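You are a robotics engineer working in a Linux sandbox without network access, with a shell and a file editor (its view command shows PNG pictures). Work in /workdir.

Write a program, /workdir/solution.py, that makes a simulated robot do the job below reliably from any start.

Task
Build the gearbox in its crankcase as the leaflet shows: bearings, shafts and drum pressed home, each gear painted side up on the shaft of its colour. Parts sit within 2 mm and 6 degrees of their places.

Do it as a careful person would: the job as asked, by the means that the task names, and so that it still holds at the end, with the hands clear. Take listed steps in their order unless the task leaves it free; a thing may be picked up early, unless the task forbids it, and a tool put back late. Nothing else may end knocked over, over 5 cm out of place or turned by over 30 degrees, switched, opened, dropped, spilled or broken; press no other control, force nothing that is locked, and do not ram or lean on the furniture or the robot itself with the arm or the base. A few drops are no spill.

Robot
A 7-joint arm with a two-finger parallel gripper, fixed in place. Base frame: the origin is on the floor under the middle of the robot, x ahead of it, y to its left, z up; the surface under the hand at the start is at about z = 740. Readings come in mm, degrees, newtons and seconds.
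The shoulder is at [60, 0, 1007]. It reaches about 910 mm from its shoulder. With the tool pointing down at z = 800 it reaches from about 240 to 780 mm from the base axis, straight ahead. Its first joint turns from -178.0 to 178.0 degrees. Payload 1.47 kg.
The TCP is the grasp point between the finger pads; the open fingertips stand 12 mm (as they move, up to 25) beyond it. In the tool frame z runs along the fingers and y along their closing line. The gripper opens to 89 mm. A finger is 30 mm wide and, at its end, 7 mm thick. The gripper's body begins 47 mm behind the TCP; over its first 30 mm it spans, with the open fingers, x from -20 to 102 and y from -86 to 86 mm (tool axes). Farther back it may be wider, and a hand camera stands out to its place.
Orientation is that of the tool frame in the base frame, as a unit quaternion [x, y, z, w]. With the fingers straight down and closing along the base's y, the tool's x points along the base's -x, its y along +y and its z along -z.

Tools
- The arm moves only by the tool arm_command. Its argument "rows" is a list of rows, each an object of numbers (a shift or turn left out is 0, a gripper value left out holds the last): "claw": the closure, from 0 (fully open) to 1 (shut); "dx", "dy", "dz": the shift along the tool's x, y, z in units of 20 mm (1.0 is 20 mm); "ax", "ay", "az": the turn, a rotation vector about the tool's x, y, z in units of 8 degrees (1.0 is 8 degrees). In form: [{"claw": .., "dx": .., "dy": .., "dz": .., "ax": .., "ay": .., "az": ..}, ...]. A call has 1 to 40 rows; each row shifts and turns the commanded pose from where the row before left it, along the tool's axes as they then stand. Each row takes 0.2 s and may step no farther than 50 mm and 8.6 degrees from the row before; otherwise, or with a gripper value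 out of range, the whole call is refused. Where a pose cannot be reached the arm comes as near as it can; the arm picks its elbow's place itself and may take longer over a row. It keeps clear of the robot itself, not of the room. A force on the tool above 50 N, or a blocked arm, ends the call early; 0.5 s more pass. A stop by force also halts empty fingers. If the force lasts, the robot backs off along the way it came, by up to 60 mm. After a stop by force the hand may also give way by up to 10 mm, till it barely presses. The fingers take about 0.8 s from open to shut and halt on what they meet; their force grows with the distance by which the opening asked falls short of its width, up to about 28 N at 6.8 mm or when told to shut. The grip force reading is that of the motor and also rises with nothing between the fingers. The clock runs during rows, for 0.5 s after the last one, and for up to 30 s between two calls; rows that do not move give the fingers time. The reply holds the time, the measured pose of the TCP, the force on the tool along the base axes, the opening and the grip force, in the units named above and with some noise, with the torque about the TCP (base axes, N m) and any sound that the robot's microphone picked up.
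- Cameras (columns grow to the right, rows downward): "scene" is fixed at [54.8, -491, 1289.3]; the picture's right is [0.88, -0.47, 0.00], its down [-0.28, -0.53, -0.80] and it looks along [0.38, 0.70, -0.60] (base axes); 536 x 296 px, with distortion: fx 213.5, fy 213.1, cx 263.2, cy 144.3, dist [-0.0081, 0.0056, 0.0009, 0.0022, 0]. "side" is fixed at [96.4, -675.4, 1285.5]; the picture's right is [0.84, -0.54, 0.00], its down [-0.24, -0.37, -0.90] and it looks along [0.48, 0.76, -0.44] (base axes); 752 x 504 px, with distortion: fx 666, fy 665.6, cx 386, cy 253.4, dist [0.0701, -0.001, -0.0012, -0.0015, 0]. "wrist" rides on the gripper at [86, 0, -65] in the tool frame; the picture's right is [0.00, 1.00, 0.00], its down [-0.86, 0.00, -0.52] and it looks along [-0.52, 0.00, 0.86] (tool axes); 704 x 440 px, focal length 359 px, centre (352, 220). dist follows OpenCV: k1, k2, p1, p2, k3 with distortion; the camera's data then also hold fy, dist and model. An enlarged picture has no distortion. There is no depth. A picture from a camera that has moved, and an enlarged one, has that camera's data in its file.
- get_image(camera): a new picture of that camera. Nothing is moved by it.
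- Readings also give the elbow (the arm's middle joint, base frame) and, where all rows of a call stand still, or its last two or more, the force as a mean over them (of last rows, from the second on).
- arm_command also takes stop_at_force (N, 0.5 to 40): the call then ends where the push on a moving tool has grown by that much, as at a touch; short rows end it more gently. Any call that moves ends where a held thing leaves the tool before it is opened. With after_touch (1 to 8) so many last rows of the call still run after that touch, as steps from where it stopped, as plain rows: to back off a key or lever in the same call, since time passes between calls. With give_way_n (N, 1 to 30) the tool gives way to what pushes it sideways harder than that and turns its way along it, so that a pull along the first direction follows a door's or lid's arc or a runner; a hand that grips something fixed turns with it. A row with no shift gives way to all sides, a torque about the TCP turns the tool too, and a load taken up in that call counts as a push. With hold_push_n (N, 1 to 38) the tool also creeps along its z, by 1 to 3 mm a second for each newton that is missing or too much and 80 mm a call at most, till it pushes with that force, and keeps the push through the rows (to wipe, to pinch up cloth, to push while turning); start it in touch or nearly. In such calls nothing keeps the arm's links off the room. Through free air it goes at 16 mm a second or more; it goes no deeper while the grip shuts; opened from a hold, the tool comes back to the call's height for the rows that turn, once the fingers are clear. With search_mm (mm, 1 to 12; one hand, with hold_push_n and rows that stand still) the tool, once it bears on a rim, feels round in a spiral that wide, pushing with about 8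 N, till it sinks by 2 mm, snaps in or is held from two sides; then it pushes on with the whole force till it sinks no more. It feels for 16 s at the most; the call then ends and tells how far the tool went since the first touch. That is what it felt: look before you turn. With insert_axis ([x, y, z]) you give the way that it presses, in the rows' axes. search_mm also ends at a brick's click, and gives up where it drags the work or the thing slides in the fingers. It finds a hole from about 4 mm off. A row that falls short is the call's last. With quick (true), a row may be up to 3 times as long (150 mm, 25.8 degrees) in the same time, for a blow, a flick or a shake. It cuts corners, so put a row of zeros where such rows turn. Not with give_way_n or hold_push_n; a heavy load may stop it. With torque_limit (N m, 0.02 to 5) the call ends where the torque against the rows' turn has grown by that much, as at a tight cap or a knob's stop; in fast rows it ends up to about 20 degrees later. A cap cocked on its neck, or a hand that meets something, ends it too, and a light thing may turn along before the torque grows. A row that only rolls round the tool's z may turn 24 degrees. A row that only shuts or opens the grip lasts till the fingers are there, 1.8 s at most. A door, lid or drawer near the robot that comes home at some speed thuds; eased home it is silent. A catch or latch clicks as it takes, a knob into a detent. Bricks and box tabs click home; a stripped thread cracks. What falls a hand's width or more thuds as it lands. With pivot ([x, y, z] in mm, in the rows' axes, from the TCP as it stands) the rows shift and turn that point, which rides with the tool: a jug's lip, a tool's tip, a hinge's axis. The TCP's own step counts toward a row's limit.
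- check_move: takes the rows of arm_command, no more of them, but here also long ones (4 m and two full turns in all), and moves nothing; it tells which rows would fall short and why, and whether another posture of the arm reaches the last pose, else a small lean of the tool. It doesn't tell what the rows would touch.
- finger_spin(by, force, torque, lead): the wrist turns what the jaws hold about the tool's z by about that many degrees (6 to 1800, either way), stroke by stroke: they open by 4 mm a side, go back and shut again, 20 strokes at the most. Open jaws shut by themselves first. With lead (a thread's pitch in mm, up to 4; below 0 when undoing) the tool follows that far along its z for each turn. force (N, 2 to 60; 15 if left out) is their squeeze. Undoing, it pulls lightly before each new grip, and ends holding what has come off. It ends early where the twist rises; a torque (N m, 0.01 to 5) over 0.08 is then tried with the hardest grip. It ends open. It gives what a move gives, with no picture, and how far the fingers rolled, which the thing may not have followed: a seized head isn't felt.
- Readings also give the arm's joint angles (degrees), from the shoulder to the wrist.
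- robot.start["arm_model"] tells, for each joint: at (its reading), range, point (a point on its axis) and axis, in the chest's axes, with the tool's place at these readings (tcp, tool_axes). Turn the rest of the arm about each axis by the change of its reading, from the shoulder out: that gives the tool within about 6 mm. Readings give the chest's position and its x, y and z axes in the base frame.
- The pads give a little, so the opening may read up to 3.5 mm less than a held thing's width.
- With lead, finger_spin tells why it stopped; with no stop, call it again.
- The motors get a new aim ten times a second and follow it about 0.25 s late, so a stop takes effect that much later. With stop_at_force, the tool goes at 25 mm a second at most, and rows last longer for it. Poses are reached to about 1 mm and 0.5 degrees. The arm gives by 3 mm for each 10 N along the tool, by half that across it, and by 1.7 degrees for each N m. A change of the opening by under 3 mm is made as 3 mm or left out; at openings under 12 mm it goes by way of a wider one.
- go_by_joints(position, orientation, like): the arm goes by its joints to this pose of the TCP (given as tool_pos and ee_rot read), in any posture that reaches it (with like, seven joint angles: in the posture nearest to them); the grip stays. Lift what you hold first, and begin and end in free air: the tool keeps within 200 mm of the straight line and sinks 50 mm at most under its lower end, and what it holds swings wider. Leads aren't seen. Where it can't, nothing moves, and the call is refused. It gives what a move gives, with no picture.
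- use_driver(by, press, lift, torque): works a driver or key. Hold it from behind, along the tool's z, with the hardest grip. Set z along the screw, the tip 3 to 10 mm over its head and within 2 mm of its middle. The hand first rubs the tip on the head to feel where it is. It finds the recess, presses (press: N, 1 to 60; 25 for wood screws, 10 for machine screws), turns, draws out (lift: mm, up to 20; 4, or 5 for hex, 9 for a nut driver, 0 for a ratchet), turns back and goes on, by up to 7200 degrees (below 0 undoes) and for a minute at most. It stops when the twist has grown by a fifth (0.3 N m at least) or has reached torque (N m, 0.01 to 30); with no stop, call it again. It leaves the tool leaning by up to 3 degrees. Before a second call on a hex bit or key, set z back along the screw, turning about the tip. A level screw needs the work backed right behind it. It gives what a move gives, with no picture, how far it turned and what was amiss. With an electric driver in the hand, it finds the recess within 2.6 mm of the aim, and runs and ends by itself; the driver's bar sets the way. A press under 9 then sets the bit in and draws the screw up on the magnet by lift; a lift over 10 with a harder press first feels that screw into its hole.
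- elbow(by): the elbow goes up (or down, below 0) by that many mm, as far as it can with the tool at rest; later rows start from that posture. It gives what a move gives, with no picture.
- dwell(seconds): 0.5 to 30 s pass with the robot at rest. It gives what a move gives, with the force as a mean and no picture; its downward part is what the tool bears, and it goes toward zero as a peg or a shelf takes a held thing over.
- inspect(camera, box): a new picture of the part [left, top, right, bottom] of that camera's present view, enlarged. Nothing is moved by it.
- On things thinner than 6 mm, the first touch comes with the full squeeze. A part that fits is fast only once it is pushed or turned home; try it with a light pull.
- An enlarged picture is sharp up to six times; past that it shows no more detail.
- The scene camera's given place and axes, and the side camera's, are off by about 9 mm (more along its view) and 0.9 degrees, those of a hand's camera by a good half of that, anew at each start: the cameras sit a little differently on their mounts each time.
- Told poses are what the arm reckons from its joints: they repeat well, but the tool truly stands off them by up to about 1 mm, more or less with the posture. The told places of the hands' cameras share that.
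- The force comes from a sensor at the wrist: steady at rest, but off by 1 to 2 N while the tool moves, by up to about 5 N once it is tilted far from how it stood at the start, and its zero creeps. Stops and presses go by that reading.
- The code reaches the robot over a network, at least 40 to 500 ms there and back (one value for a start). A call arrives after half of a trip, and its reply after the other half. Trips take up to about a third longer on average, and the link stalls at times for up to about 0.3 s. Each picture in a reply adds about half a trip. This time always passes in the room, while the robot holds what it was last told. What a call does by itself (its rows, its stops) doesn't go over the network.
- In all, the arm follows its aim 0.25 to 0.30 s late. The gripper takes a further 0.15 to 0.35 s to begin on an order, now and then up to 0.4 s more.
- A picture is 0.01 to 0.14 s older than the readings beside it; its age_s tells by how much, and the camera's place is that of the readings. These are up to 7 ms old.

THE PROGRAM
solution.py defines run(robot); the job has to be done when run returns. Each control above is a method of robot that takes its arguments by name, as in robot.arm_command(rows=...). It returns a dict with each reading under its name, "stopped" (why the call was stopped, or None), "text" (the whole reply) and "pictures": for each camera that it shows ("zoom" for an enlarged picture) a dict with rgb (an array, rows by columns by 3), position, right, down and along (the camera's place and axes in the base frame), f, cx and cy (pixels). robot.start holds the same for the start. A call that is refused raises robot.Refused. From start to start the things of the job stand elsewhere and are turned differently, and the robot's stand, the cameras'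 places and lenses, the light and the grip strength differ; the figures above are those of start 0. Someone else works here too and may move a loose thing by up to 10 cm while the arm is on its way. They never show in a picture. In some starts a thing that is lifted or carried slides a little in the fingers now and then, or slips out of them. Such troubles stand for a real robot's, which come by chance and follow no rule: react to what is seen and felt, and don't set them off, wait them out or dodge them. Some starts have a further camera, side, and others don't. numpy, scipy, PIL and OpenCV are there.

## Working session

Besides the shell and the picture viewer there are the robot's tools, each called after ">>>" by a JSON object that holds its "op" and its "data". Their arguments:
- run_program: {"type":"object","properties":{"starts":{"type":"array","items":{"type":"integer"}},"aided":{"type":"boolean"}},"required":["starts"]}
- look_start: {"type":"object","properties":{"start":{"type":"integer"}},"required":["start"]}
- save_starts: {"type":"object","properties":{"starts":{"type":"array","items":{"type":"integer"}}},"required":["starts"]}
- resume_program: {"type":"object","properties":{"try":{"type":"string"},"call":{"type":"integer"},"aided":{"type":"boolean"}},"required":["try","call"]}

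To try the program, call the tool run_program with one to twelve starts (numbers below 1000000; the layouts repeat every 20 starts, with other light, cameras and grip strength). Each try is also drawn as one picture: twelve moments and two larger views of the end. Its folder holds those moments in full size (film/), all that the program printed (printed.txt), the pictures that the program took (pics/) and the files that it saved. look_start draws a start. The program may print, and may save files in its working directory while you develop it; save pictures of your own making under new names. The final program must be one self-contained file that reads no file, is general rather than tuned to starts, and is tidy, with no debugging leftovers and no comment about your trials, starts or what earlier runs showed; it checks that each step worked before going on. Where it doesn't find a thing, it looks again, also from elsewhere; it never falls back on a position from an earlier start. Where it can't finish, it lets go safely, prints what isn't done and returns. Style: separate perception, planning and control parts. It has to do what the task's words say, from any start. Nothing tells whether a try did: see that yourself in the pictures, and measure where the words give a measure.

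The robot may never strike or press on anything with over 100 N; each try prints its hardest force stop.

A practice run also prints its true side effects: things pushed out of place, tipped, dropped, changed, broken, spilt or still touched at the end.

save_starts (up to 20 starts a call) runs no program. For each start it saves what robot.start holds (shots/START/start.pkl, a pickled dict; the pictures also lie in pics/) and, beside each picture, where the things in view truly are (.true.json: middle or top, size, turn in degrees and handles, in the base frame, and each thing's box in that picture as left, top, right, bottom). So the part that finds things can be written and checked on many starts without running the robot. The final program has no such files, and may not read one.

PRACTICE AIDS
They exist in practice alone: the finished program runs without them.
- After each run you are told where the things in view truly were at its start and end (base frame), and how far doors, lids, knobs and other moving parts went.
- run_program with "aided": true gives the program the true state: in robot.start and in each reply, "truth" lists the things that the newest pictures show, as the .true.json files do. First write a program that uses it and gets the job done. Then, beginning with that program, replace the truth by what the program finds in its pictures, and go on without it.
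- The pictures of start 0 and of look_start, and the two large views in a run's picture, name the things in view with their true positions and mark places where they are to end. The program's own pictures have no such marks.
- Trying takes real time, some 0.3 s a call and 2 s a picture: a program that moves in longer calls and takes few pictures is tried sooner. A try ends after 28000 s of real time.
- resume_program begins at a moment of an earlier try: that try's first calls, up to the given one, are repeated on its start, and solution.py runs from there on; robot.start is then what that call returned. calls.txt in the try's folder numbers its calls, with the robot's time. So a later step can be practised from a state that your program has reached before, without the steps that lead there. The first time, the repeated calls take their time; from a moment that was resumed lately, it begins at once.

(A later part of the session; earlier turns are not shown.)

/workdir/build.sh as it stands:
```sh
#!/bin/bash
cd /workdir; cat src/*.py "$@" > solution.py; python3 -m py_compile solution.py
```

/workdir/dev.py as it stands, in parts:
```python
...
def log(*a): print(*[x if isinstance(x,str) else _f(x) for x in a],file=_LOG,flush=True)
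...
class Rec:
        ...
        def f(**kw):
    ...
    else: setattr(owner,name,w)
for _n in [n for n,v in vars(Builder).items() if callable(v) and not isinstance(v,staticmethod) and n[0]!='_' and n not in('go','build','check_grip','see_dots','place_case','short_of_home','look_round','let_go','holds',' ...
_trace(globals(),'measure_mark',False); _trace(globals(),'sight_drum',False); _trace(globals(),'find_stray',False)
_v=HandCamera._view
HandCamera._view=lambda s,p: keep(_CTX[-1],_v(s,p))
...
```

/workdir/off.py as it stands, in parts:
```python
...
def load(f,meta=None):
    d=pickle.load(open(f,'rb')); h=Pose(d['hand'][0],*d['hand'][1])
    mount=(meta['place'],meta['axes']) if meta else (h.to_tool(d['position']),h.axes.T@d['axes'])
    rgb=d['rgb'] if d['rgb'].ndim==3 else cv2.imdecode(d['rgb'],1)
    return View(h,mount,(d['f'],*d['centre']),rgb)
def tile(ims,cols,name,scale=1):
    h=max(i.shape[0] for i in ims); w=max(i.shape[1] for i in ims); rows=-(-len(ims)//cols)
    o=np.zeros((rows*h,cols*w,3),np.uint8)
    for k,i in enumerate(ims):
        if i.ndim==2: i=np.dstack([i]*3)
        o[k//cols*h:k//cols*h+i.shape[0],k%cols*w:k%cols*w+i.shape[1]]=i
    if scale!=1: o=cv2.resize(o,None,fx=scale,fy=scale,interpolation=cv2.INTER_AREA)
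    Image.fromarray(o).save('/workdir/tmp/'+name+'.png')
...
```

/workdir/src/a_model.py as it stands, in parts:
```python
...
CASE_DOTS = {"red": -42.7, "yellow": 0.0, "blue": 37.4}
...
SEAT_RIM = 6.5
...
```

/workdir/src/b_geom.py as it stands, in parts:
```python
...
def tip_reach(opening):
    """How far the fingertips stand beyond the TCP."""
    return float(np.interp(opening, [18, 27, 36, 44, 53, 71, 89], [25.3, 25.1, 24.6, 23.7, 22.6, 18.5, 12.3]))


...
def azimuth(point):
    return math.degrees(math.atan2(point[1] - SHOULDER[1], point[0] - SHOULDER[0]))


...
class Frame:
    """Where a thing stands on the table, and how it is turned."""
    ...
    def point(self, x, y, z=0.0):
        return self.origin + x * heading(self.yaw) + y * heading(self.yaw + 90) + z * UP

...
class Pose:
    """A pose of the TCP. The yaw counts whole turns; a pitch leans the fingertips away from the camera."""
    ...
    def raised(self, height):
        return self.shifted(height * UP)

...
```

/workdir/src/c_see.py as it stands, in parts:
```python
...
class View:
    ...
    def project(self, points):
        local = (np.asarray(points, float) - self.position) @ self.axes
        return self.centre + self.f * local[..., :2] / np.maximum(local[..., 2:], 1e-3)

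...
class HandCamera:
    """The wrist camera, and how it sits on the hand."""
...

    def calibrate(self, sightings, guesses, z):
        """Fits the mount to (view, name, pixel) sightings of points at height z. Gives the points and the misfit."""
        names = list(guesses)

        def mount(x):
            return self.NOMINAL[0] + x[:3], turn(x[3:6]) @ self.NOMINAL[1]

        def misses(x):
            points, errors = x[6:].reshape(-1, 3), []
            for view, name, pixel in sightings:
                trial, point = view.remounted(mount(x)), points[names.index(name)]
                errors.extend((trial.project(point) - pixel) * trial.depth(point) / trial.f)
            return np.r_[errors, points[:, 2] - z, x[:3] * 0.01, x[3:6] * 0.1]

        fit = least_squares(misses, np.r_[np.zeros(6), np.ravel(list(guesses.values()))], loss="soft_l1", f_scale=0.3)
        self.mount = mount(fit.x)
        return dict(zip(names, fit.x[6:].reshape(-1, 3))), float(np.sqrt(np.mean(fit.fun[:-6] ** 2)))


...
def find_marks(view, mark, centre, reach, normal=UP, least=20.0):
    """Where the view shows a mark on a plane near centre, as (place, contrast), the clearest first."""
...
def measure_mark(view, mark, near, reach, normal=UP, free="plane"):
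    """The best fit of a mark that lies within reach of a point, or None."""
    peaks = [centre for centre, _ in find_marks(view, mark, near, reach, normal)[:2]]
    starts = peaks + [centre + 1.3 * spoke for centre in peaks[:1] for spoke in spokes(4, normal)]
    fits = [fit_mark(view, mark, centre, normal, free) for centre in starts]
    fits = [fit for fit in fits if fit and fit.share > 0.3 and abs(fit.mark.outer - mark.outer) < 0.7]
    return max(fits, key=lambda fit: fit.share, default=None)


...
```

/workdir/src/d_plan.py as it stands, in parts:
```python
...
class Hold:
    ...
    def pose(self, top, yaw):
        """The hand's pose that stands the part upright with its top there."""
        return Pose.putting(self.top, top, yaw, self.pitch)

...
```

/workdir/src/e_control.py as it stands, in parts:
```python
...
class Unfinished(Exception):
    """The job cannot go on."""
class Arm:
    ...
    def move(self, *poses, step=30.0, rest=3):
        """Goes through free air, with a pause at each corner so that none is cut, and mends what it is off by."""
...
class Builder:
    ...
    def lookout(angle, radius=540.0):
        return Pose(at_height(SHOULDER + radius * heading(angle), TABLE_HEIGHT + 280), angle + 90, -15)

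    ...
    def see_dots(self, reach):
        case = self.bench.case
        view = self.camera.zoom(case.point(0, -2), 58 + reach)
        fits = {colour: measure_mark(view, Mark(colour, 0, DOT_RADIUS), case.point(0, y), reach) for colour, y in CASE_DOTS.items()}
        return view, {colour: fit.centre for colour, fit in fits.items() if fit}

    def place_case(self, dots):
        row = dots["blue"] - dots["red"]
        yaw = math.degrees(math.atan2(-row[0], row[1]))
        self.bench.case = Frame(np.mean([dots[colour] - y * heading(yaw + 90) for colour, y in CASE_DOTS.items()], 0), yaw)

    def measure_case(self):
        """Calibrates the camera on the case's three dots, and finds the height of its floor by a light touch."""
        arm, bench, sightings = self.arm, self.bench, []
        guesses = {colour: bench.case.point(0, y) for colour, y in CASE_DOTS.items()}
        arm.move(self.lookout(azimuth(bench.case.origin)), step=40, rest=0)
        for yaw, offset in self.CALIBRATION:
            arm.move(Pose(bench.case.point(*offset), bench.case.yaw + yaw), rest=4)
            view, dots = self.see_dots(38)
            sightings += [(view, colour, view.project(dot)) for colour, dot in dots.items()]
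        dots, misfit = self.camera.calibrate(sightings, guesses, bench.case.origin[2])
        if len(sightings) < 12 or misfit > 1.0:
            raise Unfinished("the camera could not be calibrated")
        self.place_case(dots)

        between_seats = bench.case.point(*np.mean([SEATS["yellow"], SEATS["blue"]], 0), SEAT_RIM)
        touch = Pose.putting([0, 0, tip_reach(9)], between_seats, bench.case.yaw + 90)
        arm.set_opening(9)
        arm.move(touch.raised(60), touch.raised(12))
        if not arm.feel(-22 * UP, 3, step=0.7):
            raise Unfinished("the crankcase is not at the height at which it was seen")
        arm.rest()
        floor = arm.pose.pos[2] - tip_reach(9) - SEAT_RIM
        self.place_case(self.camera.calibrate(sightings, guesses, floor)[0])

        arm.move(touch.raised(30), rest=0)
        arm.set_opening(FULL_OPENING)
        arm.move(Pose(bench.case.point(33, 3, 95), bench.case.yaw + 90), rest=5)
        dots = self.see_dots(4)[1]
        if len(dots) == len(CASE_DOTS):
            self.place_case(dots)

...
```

```bash
cd /workdir && python3 - <<'E'
p='src/e_control.py'; s=open(p).read()
a=s.index("    def measure_case(self):"); b=s.index("        between_seats =")
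s=s[:a]+'''    def calibrate(self, sightings, floor):
        """Fits the camera's mount and the case's place to sightings of the dots; tells whether they agree."""
        guesses = {colour: self.bench.case.point(0, y) for colour, y in CASE_DOTS.items()}
        mount, dots, misfit = self.camera.fit_mount(sightings, guesses, floor)
        if misfit < 1.0:
            self.camera.mount = mount
            self.place_case(dots)
        return misfit < 1.0

    def measure_case(self):
        """Calibrates the camera on the case's three dots, and finds the height of its floor by a light touch."""
        arm, bench = self.arm, self.bench
        for enough, more in ((16, 0), (14, 20), (11, 45)):
            sightings = []
            arm.move(self.lookout(azimuth(bench.case.origin)), step=40, rest=0)
            for yaw, offset in self.CALIBRATION:
                arm.move(Pose(bench.case.point(*offset), bench.case.yaw + yaw).raised(more), rest=4)
                view, dots = self.see_dots(38)
                sightings += [(view, colour, view.project(dot)) for colour, dot in dots.items()]
            if len(sightings) > 7 and self.calibrate(sightings, bench.case.origin[2]) and len(sightings) >= enough:
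                break
        else:
            raise Unfinished("the camera could not be calibrated")

'''+s[b:]
s=s.replace('''        floor = arm.pose.pos[2] - tip_reach(9) - SEAT_RIM
        self.place_case(self.camera.calibrate(sightings, guesses, floor)[0])
''','''        self.calibrate(sightings, arm.pose.pos[2] - tip_reach(9) - SEAT_RIM)
''')
open(p,'w').write(s)
p='src/c_see.py'; s=open(p).read()
s=s.replace('''    def calibrate(self, sightings, guesses, z):
        """Fits the mount to (view, name, pixel) sightings of points at height z. Gives the points and the misfit."""''','''    def fit_mount(self, sightings, guesses, z):
        """The mount that best explains (view, name, pixel) sightings of points at height z, those points and the misfit."""''')
s=s.replace('''        self.mount = mount(fit.x)
        return dict(''','''        return mount(fit.x), dict(''')
s=s.replace("find_marks(view, mark, near, reach, normal)[:2]]","find_marks(view, mark, near, reach, normal)[:2]]")
open(p,'w').write(s)
p='dev.py'; s=open(p).read()
s=s.replace("'holds',","'holds','calibrate',")
s=s.replace("_v=HandCamera._view","""_fm=HandCamera.fit_mount
def _fit(s,a,b,c):
    r=_fm(s,a,b,c); log('fit_mount',str(len(a)),r[2]); return r
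HandCamera.fit_mount=_fit
_v=HandCamera._view""")
open(p,'w').write(s)
E
./build.sh dev.py
```

```text
(no output)
```

>>> {"op": "run_program", "data": {"starts": [27,134,64,65,66,67,68,69,70,71,72,73]}}

```text
start 27: the program ran to its end; ended at 564 s after 286 calls; force stops 0; side effects: none; picture: runs/020_start27/film.png
truly, at the start (base frame, mm): biggest yellow-ringed gear middle [672.0, 332.0, 746.0], turned -94.0 degrees; big yellow-ringed gear middle [499.0, 117.0, 746.0], turned -52.0 degrees; small yellow-ringed gear middle [620.0, 250.0, 746.0], turned -86.0 degrees; smallest yellow-ringed gear middle [472.0, 407.0, 746.0], turned -87.0 degrees; small blue-ringed gear middle [560.0, -116.0, 746.0], turned -110.0 degrees; medium blue-ringed gear middle [601.0, 349.0, 746.0], turned -63.0 degrees; big blue-ringed gear middle [666.0, -104.0, 746.0], turned -111.0 degrees; red-ringed gear middle [533.0, -202.0, 746.0], turned -59.0 degrees; gearbox bearing middle [521.0, -51.0, 745.0], turned -119.0 degrees; gearbox bearing middle [607.0, -170.0, 745.0], turned -82.0 degrees; mainshaft middle [740.0, -140.0, 793.0], turned -90.0 degrees; countershaft middle [740.0, -190.0, 787.0], turned -90.0 degrees; kick-start spindle middle [740.0, -240.0, 778.0], turned -90.0 degrees; shift drum middle [740.0, -295.0, 782.0], turned -90.0 degrees
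truly, at the end (base frame, mm): biggest yellow-ringed gear middle [635.0, 37.0, 803.0], turned -95.0 degrees; big yellow-ringed gear middle [635.0, 37.0, 815.0], turned -88.0 degrees; small yellow-ringed gear middle [635.0, 37.0, 827.0], turned -86.0 degrees; smallest yellow-ringed gear middle [635.0, 37.0, 839.0], turned -87.0 degrees; small blue-ringed gear middle [635.0, 75.0, 815.0], turned -108.0 degrees; medium blue-ringed gear middle [635.0, 75.0, 827.0], turned -63.0 degrees; big blue-ringed gear middle [635.0, 75.0, 839.0], turned -110.0 degrees; red-ringed gear middle [635.0, -5.0, 803.0], turned -59.0 degrees; gearbox bearing middle [635.0, 37.0, 790.0], turned -95.0 degrees; gearbox bearing middle [635.0, 75.0, 790.0], turned -81.0 degrees; mainshaft middle [635.0, 75.0, 834.0], turned -90.0 degrees; countershaft middle [635.0, 37.0, 828.0], turned -126.0 degrees; kick-start spindle middle [635.0, -6.0, 819.0], turned -138.0 degrees; shift drum middle [643.0, 121.0, 823.0], turned -126.0 degrees
The gearbox is built.

start 134: the program ran to its end; ended at 701 s after 347 calls; force stops 0; side effects: none; picture: runs/020_start134/film.png
truly, at the start (base frame, mm): biggest yellow-ringed gear middle [687.0, 376.0, 746.0], turned -80.0 degrees; big yellow-ringed gear middle [546.0, 205.0, 746.0], turned -88.0 degrees; small yellow-ringed gear middle [631.0, 240.0, 746.0], turned -113.0 degrees; smallest yellow-ringed gear middle [528.0, 283.0, 746.0], turned -77.0 degrees; small blue-ringed gear middle [541.0, -122.0, 746.0], turned -80.0 degrees; medium blue-ringed gear middle [596.0, 318.0, 746.0], turned -74.0 degrees; big blue-ringed gear middle [536.0, -50.0, 746.0], turned -82.0 degrees; red-ringed gear middle [562.0, -308.0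, 746.0], turned -83.0 degrees; gearbox bearing middle [714.0, -30.0, 745.0], turned -89.0 degrees; gearbox bearing middle [505.0, -199.0, 745.0], turned -53.0 degrees; mainshaft middle [740.0, -140.0, 793.0], turned -90.0 degrees; countershaft middle [740.0, -190.0, 787.0], turned -90.0 degrees; kick-start spindle middle [740.0, -240.0, 778.0], turned -90.0 degrees; shift drum middle [740.0, -295.0, 782.0], turned -90.0 degrees
truly, at the end (base frame, mm): biggest yellow-ringed gear middle [635.0, 37.0, 803.0], turned -55.0 degrees; big yellow-ringed gear middle [635.0, 38.0, 815.0], turned -87.0 degrees; small yellow-ringed gear middle [635.0, 37.0, 827.0], turned -112.0 degrees; smallest yellow-ringed gear middle [635.0, 37.0, 839.0], turned -77.0 degrees; small blue-ringed gear middle [635.0, 75.0, 815.0], turned -78.0 degrees; medium blue-ringed gear middle [635.0, 75.0, 827.0], turned -75.0 degrees; big blue-ringed gear middle [635.0, 75.0, 839.0], turned -54.0 degrees; red-ringed gear middle [635.0, -5.0, 803.0], turned -83.0 degrees; gearbox bearing middle [635.0, 37.0, 790.0], turned -149.0 degrees; gearbox bearing middle [635.0, 75.0, 790.0], turned -52.0 degrees; mainshaft middle [635.0, 75.0, 834.0], turned -90.0 degrees; countershaft middle [635.0, 37.0, 828.0], turned -132.0 degrees; kick-start spindle middle [635.0, -6.0, 819.0], turned -144.0 degrees; shift drum middle [643.0, 121.0, 823.0], turned -133.0 degrees
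Trying again: the yellow gear with 28 teeth did not come up in the fingers.
Trying again: the yellow gear with 24 teeth did not come up in the fingers.
Trying again: a move ended early: stopped in row 11: the held thing left the tool; the commanded pose is now the measured one.
The gearbox is built.

start 64: the program ran to its end; ended at 682 s after 334 calls; force stops 0; side effects: none; picture: runs/020_start64/film.png
truly, at the start (base frame, mm): biggest yellow-ringed gear middle [702.0, 347.0, 746.0], turned -76.0 degrees; big yellow-ringed gear middle [498.0, 120.0, 746.0], turned -108.0 degrees; small yellow-ringed gear middle [618.0, 223.0, 746.0], turned -105.0 degrees; smallest yellow-ringed gear middle [567.0, 437.0, 746.0], turned -91.0 degrees; small blue-ringed gear middle [626.0, -158.0, 746.0], turned -81.0 degrees; medium blue-ringed gear middle [540.0, 197.0, 746.0], turned -81.0 degrees; big blue-ringed gear middle [532.0, -69.0, 746.0], turned -113.0 degrees; red-ringed gear middle [661.0, -318.0, 746.0], turned -109.0 degrees; gearbox bearing middle [682.0, -106.0, 745.0], turned -118.0 degrees; gearbox bearing middle [584.0, -211.0, 745.0], turned -87.0 degrees; mainshaft middle [740.0, -140.0, 793.0], turned -90.0 degrees; countershaft middle [740.0, -190.0, 787.0], turned -90.0 degrees; kick-start spindle middle [740.0, -240.0, 778.0], turned -90.0 degrees; shift drum middle [740.0, -295.0, 782.0], turned -90.0 degrees
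truly, at the end (base frame, mm): biggest yellow-ringed gear middle [635.0, 38.0, 803.0], turned -51.0 degrees; big yellow-ringed gear middle [635.0, 38.0, 815.0], turned -144.0 degrees; small yellow-ringed gear middle [635.0, 37.0, 827.0], turned -105.0 degrees; smallest yellow-ringed gear middle [635.0, 38.0, 839.0], turned -95.0 degrees; small blue-ringed gear middle [635.0, 75.0, 815.0], turned -79.0 degrees; medium blue-ringed gear middle [635.0, 75.0, 827.0], turned -80.0 degrees; big blue-ringed gear middle [635.0, 75.0, 839.0], turned -105.0 degrees; red-ringed gear middle [635.0, -5.0, 803.0], turned -94.0 degrees; gearbox bearing middle [635.0, 37.0, 790.0], turned 77.0 degrees; gearbox bearing middle [635.0, 75.0, 790.0], turned -87.0 degrees; mainshaft middle [635.0, 75.0, 834.0], turned -90.0 degrees; countershaft middle [635.0, 37.0, 828.0], turned -133.0 degrees; kick-start spindle middle [635.0, -6.0, 819.0], turned -150.0 degrees; shift drum middle [643.0, 121.0, 823.0], turned -136.0 degrees
Trying again: a move ended early: stopped in row 29: the held thing left the tool; the commanded pose is now the measured one.
Trying again: the blue gear with 26 teeth left the fingers.
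Trying again: the shift drum did not come up in the fingers.
The gearbox is built.

start 65: the program ran to its end; ended at 677 s after 298 calls; force stops 0; side effects: none; picture: runs/020_start65/film.png
truly, at the start (base frame, mm): biggest yellow-ringed gear middle [682.0, 309.0, 746.0], turned -108.0 degrees; big yellow-ringed gear middle [513.0, 129.0, 746.0], turned -99.0 degrees; small yellow-ringed gear middle [740.0, 204.0, 746.0], turned -78.0 degrees; smallest yellow-ringed gear middle [659.0, 389.0, 746.0], turned -121.0 degrees; small blue-ringed gear middle [787.0, -91.0, 746.0], turned -54.0 degrees; medium blue-ringed gear middle [520.0, 298.0, 746.0], turned -115.0 degrees; big blue-ringed gear middle [672.0, -108.0, 746.0], turned -102.0 degrees; red-ringed gear middle [558.0, -269.0, 746.0], turned -99.0 degrees; gearbox bearing middle [463.0, -49.0, 745.0], turned -90.0 degrees; gearbox bearing middle [515.0, -93.0, 745.0], turned -77.0 degrees; mainshaft middle [740.0, -140.0, 793.0], turned -90.0 degrees; countershaft middle [740.0, -190.0, 787.0], turned -90.0 degrees; kick-start spindle middle [740.0, -240.0, 778.0], turned -90.0 degrees; shift drum middle [740.0, -295.0, 782.0], turned -90.0 degrees
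truly, at the end (base frame, mm): biggest yellow-ringed gear middle [635.0, 38.0, 803.0], turned -107.0 degrees; big yellow-ringed gear middle [635.0, 38.0, 815.0], turned -135.0 degrees; small yellow-ringed gear middle [635.0, 37.0, 827.0], turned -78.0 degrees; smallest yellow-ringed gear middle [635.0, 37.0, 839.0], turned -121.0 degrees; small blue-ringed gear middle [635.0, 75.0, 815.0], turned 17.0 degrees; medium blue-ringed gear middle [635.0, 75.0, 827.0], turned -115.0 degrees; big blue-ringed gear middle [635.0, 75.0, 839.0], turned -129.0 degrees; red-ringed gear middle [635.0, -5.0, 803.0], turned -99.0 degrees; gearbox bearing middle [635.0, 37.0, 790.0], turned -91.0 degrees; gearbox bearing middle [635.0, 75.0, 790.0], turned -76.0 degrees; mainshaft middle [635.0, 75.0, 834.0], turned -90.0 degrees; countershaft middle [635.0, 37.0, 828.0], turned -133.0 degrees; kick-start spindle middle [635.0, -6.0, 819.0], turned -144.0 degrees; shift drum middle [643.0, 121.0, 823.0], turned -134.0 degrees
The gearbox is built.

start 66: the program ran to its end; ended at 649 s after 317 calls; force stops 0; side effects: none; picture: runs/020_start66/film.png
truly, at the start (base frame, mm): biggest yellow-ringed gear middle [679.0, 343.0, 746.0], turned -74.0 degrees; big yellow-ringed gear middle [547.0, 187.0, 746.0], turned -115.0 degrees; small yellow-ringed gear middle [675.0, 259.0, 746.0], turned -122.0 degrees; smallest yellow-ringed gear middle [557.0, 422.0, 746.0], turned -104.0 degrees; small blue-ringed gear middle [606.0, -209.0, 746.0], turned -95.0 degrees; medium blue-ringed gear middle [536.0, 336.0, 746.0], turned -74.0 degrees; big blue-ringed gear middle [659.0, -149.0, 746.0], turned -78.0 degrees; red-ringed gear middle [499.0,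 -286.0, 746.0], turned -64.0 degrees; gearbox bearing middle [584.0, -121.0, 745.0], turned -130.0 degrees; gearbox bearing middle [496.0, -120.0, 745.0], turned -56.0 degrees; mainshaft middle [740.0, -140.0, 793.0], turned -90.0 degrees; countershaft middle [740.0, -190.0, 787.0], turned -90.0 degrees; kick-start spindle middle [740.0, -240.0, 778.0], turned -90.0 degrees; shift drum middle [740.0, -295.0, 782.0], turned -90.0 degrees
truly, at the end (base frame, mm): biggest yellow-ringed gear middle [635.0, 37.0, 803.0], turned -76.0 degrees; big yellow-ringed gear middle [635.0, 37.0, 815.0], turned -121.0 degrees; small yellow-ringed gear middle [635.0, 37.0, 827.0], turned -123.0 degrees; smallest yellow-ringed gear middle [635.0, 37.0, 839.0], turned -105.0 degrees; small blue-ringed gear middle [635.0, 75.0, 815.0], turned -96.0 degrees; medium blue-ringed gear middle [635.0, 75.0, 827.0], turned -74.0 degrees; big blue-ringed gear middle [635.0, 75.0, 839.0], turned -75.0 degrees; red-ringed gear middle [635.0, -5.0, 803.0], turned -65.0 degrees; gearbox bearing middle [635.0, 75.0, 790.0], turned -131.0 degrees; gearbox bearing middle [635.0, 37.0, 790.0], turned -55.0 degrees; mainshaft middle [635.0, 75.0, 834.0], turned -90.0 degrees; countershaft middle [635.0, 37.0, 828.0], turned -125.0 degrees; kick-start spindle middle [635.0, -6.0, 819.0], turned -138.0 degrees; shift drum middle [643.0, 121.0, 823.0], turned -125.0 degrees
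The gearbox is built.

start 67: the program ran to its end; ended at 646 s after 324 calls; force stops 0; side effects: none; picture: runs/020_start67/film.png
truly, at the start (base frame, mm): biggest yellow-ringed gear middle [672.0, 332.0, 746.0], turned -94.0 degrees; big yellow-ringed gear middle [499.0, 117.0, 746.0], turned -52.0 degrees; small yellow-ringed gear middle [620.0, 250.0, 746.0], turned -86.0 degrees; smallest yellow-ringed gear middle [472.0, 407.0, 746.0], turned -87.0 degrees; small blue-ringed gear middle [560.0, -116.0, 746.0], turned -110.0 degrees; medium blue-ringed gear middle [601.0, 349.0, 746.0], turned -63.0 degrees; big blue-ringed gear middle [666.0, -104.0, 746.0], turned -111.0 degrees; red-ringed gear middle [533.0, -202.0, 746.0], turned -59.0 degrees; gearbox bearing middle [521.0, -51.0, 745.0], turned -119.0 degrees; gearbox bearing middle [607.0, -170.0, 745.0], turned -82.0 degrees; mainshaft middle [740.0, -140.0, 793.0], turned -90.0 degrees; countershaft middle [740.0, -190.0, 787.0], turned -90.0 degrees; kick-start spindle middle [740.0, -240.0, 778.0], turned -90.0 degrees; shift drum middle [740.0, -295.0, 782.0], turned -90.0 degrees
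truly, at the end (base frame, mm): biggest yellow-ringed gear middle [635.0, 37.0, 803.0], turned -94.0 degrees; big yellow-ringed gear middle [635.0, 37.0, 815.0], turned -88.0 degrees; small yellow-ringed gear middle [635.0, 38.0, 827.0], turned -86.0 degrees; smallest yellow-ringed gear middle [635.0, 37.0, 839.0], turned -86.0 degrees; small blue-ringed gear middle [635.0, 75.0, 815.0], turned -109.0 degrees; medium blue-ringed gear middle [635.0, 75.0, 827.0], turned -46.0 degrees; big blue-ringed gear middle [635.0, 75.0, 839.0], turned -111.0 degrees; red-ringed gear middle [635.0, -5.0, 803.0], turned -59.0 degrees; gearbox bearing middle [635.0, 75.0, 790.0], turned -95.0 degrees; gearbox bearing middle [635.0, 37.0, 790.0], turned -81.0 degrees; mainshaft middle [635.0, 75.0, 834.0], turned -90.0 degrees; countershaft middle [635.0, 37.0, 828.0], turned -117.0 degrees; kick-start spindle middle [635.0, -6.0, 819.0], turned -144.0 degrees; shift drum middle [643.0, 121.0, 823.0], turned -133.0 degrees
Trying again: the blue gear with 22 teeth did not come up in the fingers.
The gearbox is built.

start 68: the program ran to its end; ended at 601 s after 299 calls; force stops 0; side effects: none; picture: runs/020_start68/film.png
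truly, at the start (base frame, mm): biggest yellow-ringed gear middle [688.0, 346.0, 746.0], turned -113.0 degrees; big yellow-ringed gear middle [502.0, 163.0, 746.0], turned -88.0 degrees; small yellow-ringed gear middle [625.0, 235.0, 746.0], turned -122.0 degrees; smallest yellow-ringed gear middle [600.0, 415.0, 746.0], turned -82.0 degrees; small blue-ringed gear middle [666.0, -210.0, 746.0], turned -66.0 degrees; medium blue-ringed gear middle [548.0, 229.0, 746.0], turned -61.0 degrees; big blue-ringed gear middle [677.0, -145.0, 746.0], turned -108.0 degrees; red-ringed gear middle [593.0, -268.0, 746.0], turned -96.0 degrees; gearbox bearing middle [614.0, -132.0, 745.0], turned -87.0 degrees; gearbox bearing middle [501.0, -120.0, 745.0], turned -118.0 degrees; mainshaft middle [740.0, -140.0, 793.0], turned -90.0 degrees; countershaft middle [740.0, -190.0, 787.0], turned -90.0 degrees; kick-start spindle middle [740.0, -240.0, 778.0], turned -90.0 degrees; shift drum middle [740.0, -295.0, 782.0], turned -90.0 degrees
truly, at the end (base frame, mm): biggest yellow-ringed gear middle [635.0, 37.0, 803.0], turned -95.0 degrees; big yellow-ringed gear middle [635.0, 37.0, 815.0], turned -95.0 degrees; small yellow-ringed gear middle [635.0, 37.0, 827.0], turned -122.0 degrees; smallest yellow-ringed gear middle [635.0, 37.0, 839.0], turned -82.0 degrees; small blue-ringed gear middle [635.0, 75.0, 815.0], turned -73.0 degrees; medium blue-ringed gear middle [635.0, 75.0, 827.0], turned -61.0 degrees; big blue-ringed gear middle [635.0, 75.0, 839.0], turned -45.0 degrees; red-ringed gear middle [635.0, -5.0, 803.0], turned -97.0 degrees; gearbox bearing middle [635.0, 75.0, 790.0], turned -87.0 degrees; gearbox bearing middle [635.0, 37.0, 790.0], turned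 -118.0 degrees; mainshaft middle [635.0, 75.0, 834.0], turned -90.0 degrees; countershaft middle [635.0, 37.0, 828.0], turned -126.0 degrees; kick-start spindle middle [635.0, -6.0, 819.0], turned -138.0 degrees; shift drum middle [643.0, 121.0, 823.0], turned -125.0 degrees
The gearbox is built.

start 69: the program ran to its end; ended at 741 s after 351 calls; force stops 0; side effects: none; picture: runs/020_start69/film.png
truly, at the start (base frame, mm): biggest yellow-ringed gear middle [812.0, 293.0, 746.0], turned -91.0 degrees; big yellow-ringed gear middle [579.0, 211.0, 746.0], turned -69.0 degrees; small yellow-ringed gear middle [757.0, 110.0, 746.0], turned -62.0 degrees; smallest yellow-ringed gear middle [651.0, 298.0, 746.0], turned -98.0 degrees; small blue-ringed gear middle [585.0, -119.0, 746.0], turned -104.0 degrees; medium blue-ringed gear middle [704.0, 209.0, 746.0], turned -51.0 degrees; big blue-ringed gear middle [673.0, -143.0, 746.0], turned -97.0 degrees; red-ringed gear middle [532.0, -244.0, 746.0], turned -91.0 degrees; gearbox bearing middle [522.0, -118.0, 745.0], turned -73.0 degrees; gearbox bearing middle [604.0, -181.0, 745.0], turned -107.0 degrees; mainshaft middle [740.0, -140.0, 793.0], turned -90.0 degrees; countershaft middle [740.0, -190.0, 787.0], turned -90.0 degrees; kick-start spindle middle [740.0, -240.0, 778.0], turned -90.0 degrees; shift drum middle [740.0, -295.0, 782.0], turned -90.0 degrees
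truly, at the end (base frame, mm): biggest yellow-ringed gear middle [635.0, 37.0, 803.0], turned -43.0 degrees; big yellow-ringed gear middle [635.0, 37.0, 815.0], turned -73.0 degrees; small yellow-ringed gear middle [635.0, 37.0, 827.0], turned -2.0 degrees; smallest yellow-ringed gear middle [635.0, 38.0, 839.0], turned -98.0 degrees; small blue-ringed gear middle [635.0, 75.0, 815.0], turned -105.0 degrees; medium blue-ringed gear middle [635.0, 75.0, 827.0], turned -49.0 degrees; big blue-ringed gear middle [635.0, 75.0, 839.0], turned -45.0 degrees; red-ringed gear middle [635.0, -5.0, 803.0], turned -92.0 degrees; gearbox bearing middle [635.0, 37.0, 790.0], turned -74.0 degrees; gearbox bearing middle [635.0, 75.0, 790.0], turned -106.0 degrees; mainshaft middle [635.0, 75.0, 834.0], turned -90.0 degrees; countershaft middle [635.0, 37.0, 828.0], turned -126.0 degrees; kick-start spindle middle [635.0, -6.0, 819.0], turned -138.0 degrees; shift drum middle [643.0, 121.0, 823.0], turned -118.0 degrees
Trying again: the bearing is no longer where it was seen.
Trying again: the blue gear with 18 teeth did not come up in the fingers.
Trying again: the blue gear with 26 teeth did not come up in the fingers.
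The gearbox is built.

start 70: the program ran to its end; ended at 706 s after 320 calls; force stops 0; side effects: none; picture: runs/020_start70/film.png
truly, at the start (base frame, mm): biggest yellow-ringed gear middle [763.0, 345.0, 746.0], turned -88.0 degrees; big yellow-ringed gear middle [519.0, 197.0, 746.0], turned -101.0 degrees; small yellow-ringed gear middle [685.0, 230.0, 746.0], turned -113.0 degrees; smallest yellow-ringed gear middle [645.0, 422.0, 746.0], turned -93.0 degrees; small blue-ringed gear middle [686.0, -216.0, 746.0], turned -96.0 degrees; medium blue-ringed gear middle [539.0, 288.0, 746.0], turned -87.0 degrees; big blue-ringed gear middle [533.0, -8.0, 746.0], turned -59.0 degrees; red-ringed gear middle [506.0, -238.0, 746.0], turned -75.0 degrees; gearbox bearing middle [489.0, -129.0, 745.0], turned -58.0 degrees; gearbox bearing middle [564.0, -140.0, 745.0], turned -69.0 degrees; mainshaft middle [740.0, -140.0, 793.0], turned -90.0 degrees; countershaft middle [740.0, -190.0, 787.0], turned -90.0 degrees; kick-start spindle middle [740.0, -240.0, 778.0], turned -90.0 degrees; shift drum middle [740.0, -295.0, 782.0], turned -90.0 degrees
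truly, at the end (base frame, mm): biggest yellow-ringed gear middle [635.0, 37.0, 803.0], turned -51.0 degrees; big yellow-ringed gear middle [635.0, 38.0, 815.0], turned -102.0 degrees; small yellow-ringed gear middle [635.0, 37.0, 827.0], turned -113.0 degrees; smallest yellow-ringed gear middle [635.0, 37.0, 839.0], turned -87.0 degrees; small blue-ringed gear middle [635.0, 75.0, 815.0], turned -15.0 degrees; medium blue-ringed gear middle [635.0, 75.0, 827.0], turned -86.0 degrees; big blue-ringed gear middle [635.0, 74.0, 839.0], turned -6.0 degrees; red-ringed gear middle [635.0, -5.0, 803.0], turned -75.0 degrees; gearbox bearing middle [635.0, 37.0, 790.0], turned -55.0 degrees; gearbox bearing middle [635.0, 75.0, 790.0], turned -71.0 degrees; mainshaft middle [635.0, 75.0, 834.0], turned -91.0 degrees; countershaft middle [635.0, 37.0, 828.0], turned -133.0 degrees; kick-start spindle middle [635.0, -6.0, 819.0], turned -147.0 degrees; shift drum middle [643.0, 121.0, 823.0], turned -134.0 degrees
Trying again: the bearing is no longer where it was seen.
The gearbox is built.

start 71: the program ran to its end; ended at 927 s after 431 calls; force stops 0; side effects: none; picture: runs/020_start71/film.png
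truly, at the start (base frame, mm): biggest yellow-ringed gear middle [792.0, 234.0, 746.0], turned -126.0 degrees; big yellow-ringed gear middle [542.0, 213.0, 746.0], turned -114.0 degrees; small yellow-ringed gear middle [626.0, 260.0, 746.0], turned -96.0 degrees; smallest yellow-ringed gear middle [530.0, 314.0, 746.0], turned -107.0 degrees; small blue-ringed gear middle [597.0, -201.0, 746.0], turned -102.0 degrees; medium blue-ringed gear middle [699.0, 289.0, 746.0], turned -75.0 degrees; big blue-ringed gear middle [644.0, -136.0, 746.0], turned -78.0 degrees; red-ringed gear middle [614.0, -260.0, 746.0], turned -84.0 degrees; gearbox bearing middle [517.0, -62.0, 745.0], turned -120.0 degrees; gearbox bearing middle [463.0, -136.0, 745.0], turned -103.0 degrees; mainshaft middle [740.0, -140.0, 793.0], turned -90.0 degrees; countershaft middle [740.0, -190.0, 787.0], turned -90.0 degrees; kick-start spindle middle [740.0, -240.0, 778.0], turned -90.0 degrees; shift drum middle [740.0, -295.0, 782.0], turned -90.0 degrees
truly, at the end (base frame, mm): biggest yellow-ringed gear middle [635.0, 37.0, 803.0], turned -76.0 degrees; big yellow-ringed gear middle [635.0, 38.0, 815.0], turned -103.0 degrees; small yellow-ringed gear middle [635.0, 38.0, 827.0], turned -96.0 degrees; smallest yellow-ringed gear middle [635.0, 38.0, 839.0], turned -106.0 degrees; small blue-ringed gear middle [635.0, 75.0, 815.0], turned 165.0 degrees; medium blue-ringed gear middle [635.0, 75.0, 827.0], turned -74.0 degrees; big blue-ringed gear middle [635.0, 75.0, 839.0], turned -75.0 degrees; red-ringed gear middle [635.0, -5.0, 803.0], turned -83.0 degrees; gearbox bearing middle [635.0, 38.0, 790.0], turned -131.0 degrees; gearbox bearing middle [635.0, 75.0, 790.0], turned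 -104.0 degrees; mainshaft middle [635.0, 75.0, 834.0], turned -90.0 degrees; countershaft middle [635.0, 38.0, 828.0], turned -133.0 degrees; kick-start spindle middle [635.0, -5.0, 819.0], turned -145.0 degrees; shift drum middle [643.0, 121.0, 823.0], turned -29.0 degrees
Trying again: the bearing did not come up in the fingers.
Trying again: a move ended early: stopped in row 7: the held thing left the tool; the commanded pose is now the measured one.
Trying again: a move ended early: stopped in row 5: the held thing left the tool; the commanded pose is now the measured one.
Trying again: a move ended early: stopped in row 5: the held thing left the tool; the commanded pose is now the measured one.
Trying again: a move ended early: stopped in row 10: the held thing left the tool; the commanded pose is now the measured one.
The gearbox is built.

start 72: the program ran to its end; ended at 664 s after 322 calls; force stops 0; side effects: none; picture: runs/020_start72/film.png
truly, at the start (base frame, mm): biggest yellow-ringed gear middle [775.0, 318.0, 746.0], turned -63.0 degrees; big yellow-ringed gear middle [479.0, 102.0, 746.0], turned -67.0 degrees; small yellow-ringed gear middle [714.0, 224.0, 746.0], turned -121.0 degrees; smallest yellow-ringed gear middle [612.0, 406.0, 746.0], turned -85.0 degrees; small blue-ringed gear middle [585.0, -243.0, 746.0], turned -87.0 degrees; medium blue-ringed gear middle [649.0, 228.0, 746.0], turned -96.0 degrees; big blue-ringed gear middle [757.0, -63.0, 746.0], turned -112.0 degrees; red-ringed gear middle [671.0, -296.0, 746.0], turned -102.0 degrees; gearbox bearing middle [627.0, -133.0, 745.0], turned -78.0 degrees; gearbox bearing middle [473.0, -135.0, 745.0], turned -68.0 degrees; mainshaft middle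 [740.0, -140.0, 793.0], turned -90.0 degrees; countershaft middle [740.0, -190.0, 787.0], turned -90.0 degrees; kick-start spindle middle [740.0, -240.0, 778.0], turned -90.0 degrees; shift drum middle [740.0, -295.0, 782.0], turned -90.0 degrees
truly, at the end (base frame, mm): biggest yellow-ringed gear middle [635.0, 37.0, 803.0], turned -20.0 degrees; big yellow-ringed gear middle [635.0, 37.0, 815.0], turned -67.0 degrees; small yellow-ringed gear middle [635.0, 37.0, 827.0], turned -152.0 degrees; smallest yellow-ringed gear middle [635.0, 37.0, 839.0], turned -84.0 degrees; small blue-ringed gear middle [635.0, 75.0, 815.0], turned -86.0 degrees; medium blue-ringed gear middle [635.0, 75.0, 827.0], turned -97.0 degrees; big blue-ringed gear middle [635.0, 75.0, 839.0], turned -118.0 degrees; red-ringed gear middle [635.0, -5.0, 803.0], turned -61.0 degrees; gearbox bearing middle [635.0, 37.0, 790.0], turned -18.0 degrees; gearbox bearing middle [635.0, 75.0, 790.0], turned -70.0 degrees; mainshaft middle [635.0, 75.0, 834.0], turned -90.0 degrees; countershaft middle [635.0, 37.0, 828.0], turned -139.0 degrees; kick-start spindle middle [635.0, -6.0, 819.0], turned -138.0 degrees; shift drum middle [643.0, 121.0, 823.0], turned -126.0 degrees
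Trying again: the bearing did not come up in the fingers.
Trying again: the countershaft cannot be made out in the fingers.
Trying again: the countershaft cannot be made out in the fingers.
The gearbox is built.

start 73: the program ran to its end; ended at 566 s after 290 calls; force stops 0; side effects: none; picture: runs/020_start73/film.png
truly, at the start (base frame, mm): biggest yellow-ringed gear middle [677.0, 318.0, 746.0], turned -101.0 degrees; big yellow-ringed gear middle [484.0, 225.0, 746.0], turned -111.0 degrees; small yellow-ringed gear middle [691.0, 226.0, 746.0], turned -107.0 degrees; smallest yellow-ringed gear middle [644.0, 405.0, 746.0], turned -105.0 degrees; small blue-ringed gear middle [610.0, -237.0, 746.0], turned -62.0 degrees; medium blue-ringed gear middle [573.0, 209.0, 746.0], turned -107.0 degrees; big blue-ringed gear middle [662.0, -104.0, 746.0], turned -64.0 degrees; red-ringed gear middle [675.0, -311.0, 746.0], turned -81.0 degrees; gearbox bearing middle [584.0, -139.0, 745.0], turned -98.0 degrees; gearbox bearing middle [535.0, -208.0, 745.0], turned -73.0 degrees; mainshaft middle [740.0, -140.0, 793.0], turned -90.0 degrees; countershaft middle [740.0, -190.0, 787.0], turned -90.0 degrees; kick-start spindle middle [740.0, -240.0, 778.0], turned -90.0 degrees; shift drum middle [740.0, -295.0, 782.0], turned -90.0 degrees
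truly, at the end (base frame, mm): biggest yellow-ringed gear middle [635.0, 38.0, 803.0], turned -103.0 degrees; big yellow-ringed gear middle [635.0, 38.0, 815.0], turned -111.0 degrees; small yellow-ringed gear middle [635.0, 38.0, 827.0], turned -106.0 degrees; smallest yellow-ringed gear middle [635.0, 38.0, 839.0], turned -105.0 degrees; small blue-ringed gear middle [635.0, 75.0, 815.0], turned -63.0 degrees; medium blue-ringed gear middle [635.0, 75.0, 827.0], turned -107.0 degrees; big blue-ringed gear middle [635.0, 75.0, 839.0], turned -65.0 degrees; red-ringed gear middle [635.0, -5.0, 803.0], turned -33.0 degrees; gearbox bearing middle [635.0, 37.0, 790.0], turned -99.0 degrees; gearbox bearing middle [635.0, 75.0, 790.0], turned -74.0 degrees; mainshaft middle [635.0, 75.0, 834.0], turned -90.0 degrees; countershaft middle [635.0, 38.0, 828.0], turned -134.0 degrees; kick-start spindle middle [635.0, -5.0, 819.0], turned -144.0 degrees; shift drum middle [643.0, 121.0, 823.0], turned -125.0 degrees
The gearbox is built.
```

```bash
cd /workdir && ./sum.sh runs/020_*; grep -h fit_mount runs/020_*/log.txt | cut -d' ' -f2- | tr '\n' ';'
```

```text
== runs/020_start134
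   yellow28>yellow  !yellow  did not come up in  HUNT X[628,238,745] 0.91
   yellow24>yellow  !yellow  did not come up in  HUNT X[527,222,745] 0.91 ax[-0.01,0.05,1.0]
   blue22>blue  thud@0.8 !stopped in row 11: held thing left tool; commanded HUNT X[602,235,744] 0.94 ax[0.02,0.08,1.0]
   steps 14 searches 1 resets 4 J 56 reach 0
== runs/020_start27
   steps 14 searches 0 resets 1 J 21 reach 0
== runs/020_start64
   bearing>blue  !stopped in row 29: held thing left tool; commanded HUNT X[634,37,790] 0.94 snap@23.5
   blue26>blue  !blue  left  HUNT
   shift drum>drum  !shift drum did not come up in  HUNT X[739,-295,782] 0.72 p-10.0 snap@17.9
   steps 14 searches 2 resets 2 J 60 reach 0
== runs/020_start65
   steps 14 searches 1 resets 1 J 20 reach 0
== runs/020_start66
   steps 14 searches 5 resets 1 J 19 reach 0
== runs/020_start67
   blue22>blue  !blue  did not come up in  HUNT X[605,424,745] 0.90 ax[-0.05,0.02,1.0] search[-1.0,-0.1,-0.2]stops
   steps 14 searches 2 resets 2 J 70 reach 0
== runs/020_start68
   steps 14 searches 2 resets 1 J 20 reach 0
== runs/020_start69
   bearing>yellow  !bearing is no longer where it was seen HUNT X[475,-91,744] 0.95 snap@31.1
   blue18>blue  !blue  did not come up in  HUNT X[585,-120,745] 0.89
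   blue26>blue  !blue  did not come up in  HUNT X[672,-142,745] 0.91 ax[-0.05,0.03,1.0]
   steps 14 searches 2 resets 2 J 76 reach 0
== runs/020_start70
   bearing>yellow  !bearing is no longer where it was seen HUNT X[436,-81,744] 0.95 snap@19.3
   steps 14 searches 3 resets 1 J 32 reach 0
== runs/020_start71
   bearing>yellow  !bearing did not come up in  HUNT X[446,-114,745] 0.94 snap@20.3
   yellow32>yellow  thud@-0.1 !stopped in row 7: held thing left tool; commanded  HUNT X[544,211,745] 0.86
   blue18>blue  HUNT TS !stopped in row 5: held thing left tool; commanded  HUNT X[607,-138,745] 0.85 search[-0.9,-0.4,0.0]
   blue22>blue  !stopped in row 5: held thing left tool; commanded  HUNT X[679,237,745] 0.84 ax[-0.01,0.07,1.0]
   shift drum>drum  p-10.0 thud@0.0 !stopped in row 10: held thing left tool; commanded HUNT X[675,-172,757] 0.76 ax[-0.01,1.0,-0.01] RESCUE p90.4 PARK p29.5 snap@28.0
   steps 14 searches 3 resets 2 J 66 reach 0
== runs/020_start72
   bearing>blue  !bearing did not come up in  HUNT X[674,-208,744] 0.96 snap@19.1
   countershaft>yellow  p-2.0 !countershaft cannot be made out in  PARK snap@21.1
   steps 14 searches 0 resets 2 J 61 reach 0
== runs/020_start73
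   steps 14 searches 2 resets 1 J 24 reach 0
18 0.10;18 0.10;18 0.07;18 0.07;18 0.15;18 0.15;18 0.08;18 0.08;18 0.06;18 0.06;18 0.09;18 0.09;18 0.10;18 0.10;18 0.08;18 0.08;18 0.06;18 0.06;18 0.07;18 0.07;18 0.06;18 0.06;18 0.11;18 0.11;
```

```bash
cd /workdir
cp -r src old/src_020; ls shots | wc -l; ls shots/3/pics; python3 - <<'E'
import json,glob
d=json.load(open(glob.glob('/workdir/shots/3/pics/*scene*.true.json')[0]))
L=d if isinstance(d,list) else d.get('things',d)
print(type(d), [k for k in d] if isinstance(d,dict) else len(d)); print(json.dumps(L[0] if isinstance(L,list) else L)[:400])
E
ls tmp | head -80 | tr '\n' ' '
```

```text
20
000_scene.json
000_scene.png
000_scene.true.json
000_side.json
000_side.png
000_side.true.json
000_wrist.json
000_wrist.png
000_wrist.true.json
<class 'dict'> ['time_s', 'things']
{"name": "biggest yellow-ringed gear", "centre": [816.0, 198.0, 746.0], "size": [55.0, 55.0, 12.0], "yaw": -86.0, "tilt": 0, "foot_top_z": [740.0, 752.0], "box": [213, 179, 225, 189]}
a.png b.png c.png case.pkl layouts.txt strays.pkl strays0.pkl w0.png w1.png 
```

```bash
cd /workdir && cat > t6.py <<'E'
exec(open('off.py').read())
import re
ims=[]
for d in ['runs/020_start64','runs/020_start69','runs/020_start71','runs/020_start73']:
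    l=[x for x in open(d+'/log.txt') if x.startswith('< take_stock')][0]; f=re.findall(r'F\(\[(.*?)\] (\S+?)\)',l)[1]; fr=Frame(np.array(eval(f[0])),float(f[1]))
    vs=[load(f) for f in sorted(glob.glob(d+'/v*.pkl'))[:14]]
    up,side=np.mgrid[262:0:-0.8,215:-215:-0.8]; P=fr.point(0.42*up[...,None],side[...,None],up[...,None])
    best=np.zeros(up.shape); out=np.zeros(up.shape+(3,),np.uint8)
    for v in vs[:6]:
        px=v.project(P).astype(np.float32); im=cv2.remap(v.rgb,px[...,0],px[...,1],cv2.INTER_CUBIC)
        w=(im.sum(2)>0)*(1e3-np.abs(px[...,1]-150))*(im.max(2)>60); m=w>best; out[m]=im[m]; best=np.maximum(best,w)
    ims.append(out)
tile(ims,2,'a')
E
python3 t6.py
```

```text
(no output)
```

View /workdir/tmp/a.png

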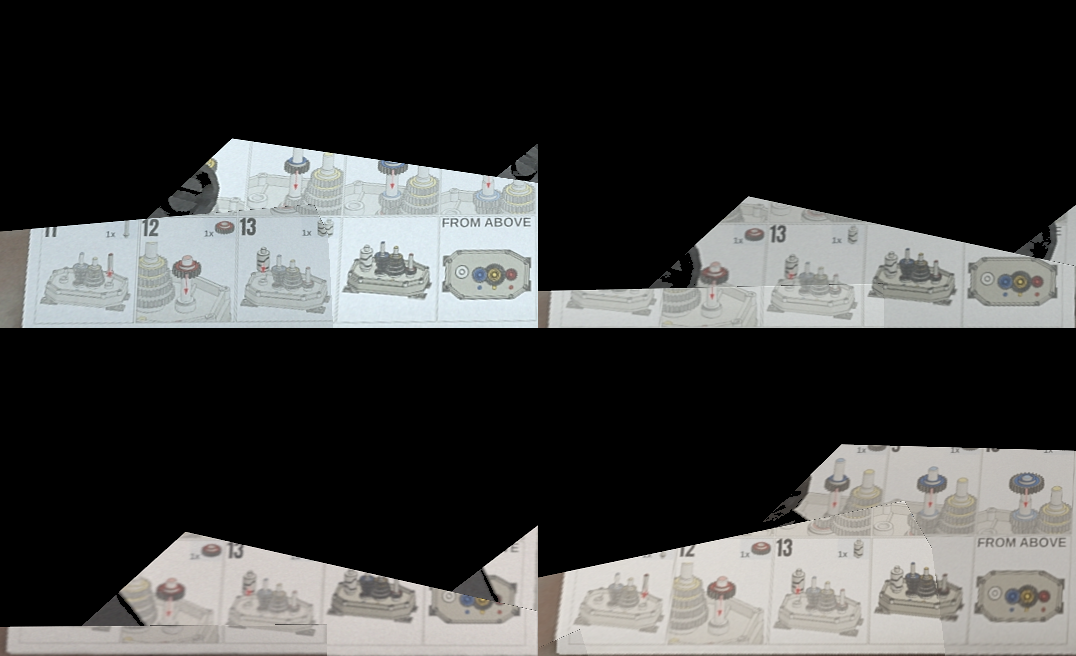

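```bash
cd /workdir && ls pics | head; for d in runs/00[1-3]*; do echo $d $(ls $d/pics | grep png | tr '\n' ' ' | cut -c1-400); done; head -30 e1.py | cut -c1-160
```

```text
runs/002_start0 000_scene.png 000_side.png 000_wrist.png 001_zoom.png 003_wrist.png 005_wrist.png 006_zoom.png 007_zoom.png 008_zoom.png 009_zoom.png 012_wrist.png 013_zoom.png
runs/003_start0 000_scene.png 000_side.png 000_wrist.png 003_wrist.png 004_zoom.png 005_zoom.png 008_zoom.png 010_zoom.png 012_zoom.png 015_zoom.png 017_zoom.png 019_zoom.png 021_zoom.png 027_zoom.png 032_zoom.png 037_zoom.png 042_zoom.png 046_zoom.png 051_zoom.png
def run(robot):
    a=Arm(robot)
    r=robot.inspect(camera='side',box=[420,70,700,330]); print(r['text'])
    print({k:v for k,v in r['pictures']['zoom'].items() if k!='rgb'}, r['pictures']['zoom']['rgb'].shape)
    r=a.move([600,30,1020],down_R(0,20)); print(r['text']); show('m',r)
    r=robot.get_image(camera='wrist'); print(r['text'])
    r=a.move([640,30,1000],down_R(0,25)); show('m',r)
    r=robot.get_image(camera='wrist')
    for b in ([100,0,400,200],[300,0,600,200],[100,150,400,350],[300,150,600,350]):
        r=robot.inspect(camera='wrist',box=b)
        print({k:v for k,v in r['pictures']['zoom'].items() if k!='rgb'}, r['pictures']['zoom']['rgb'].shape)
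    r=a.move([660,30,900],down_R(0,0)); show('m',r)
    r=robot.get_image(camera='wrist')
    r=robot.inspect(camera='wrist',box=[200,0,500,200])
    print(r.get('truth'))
```

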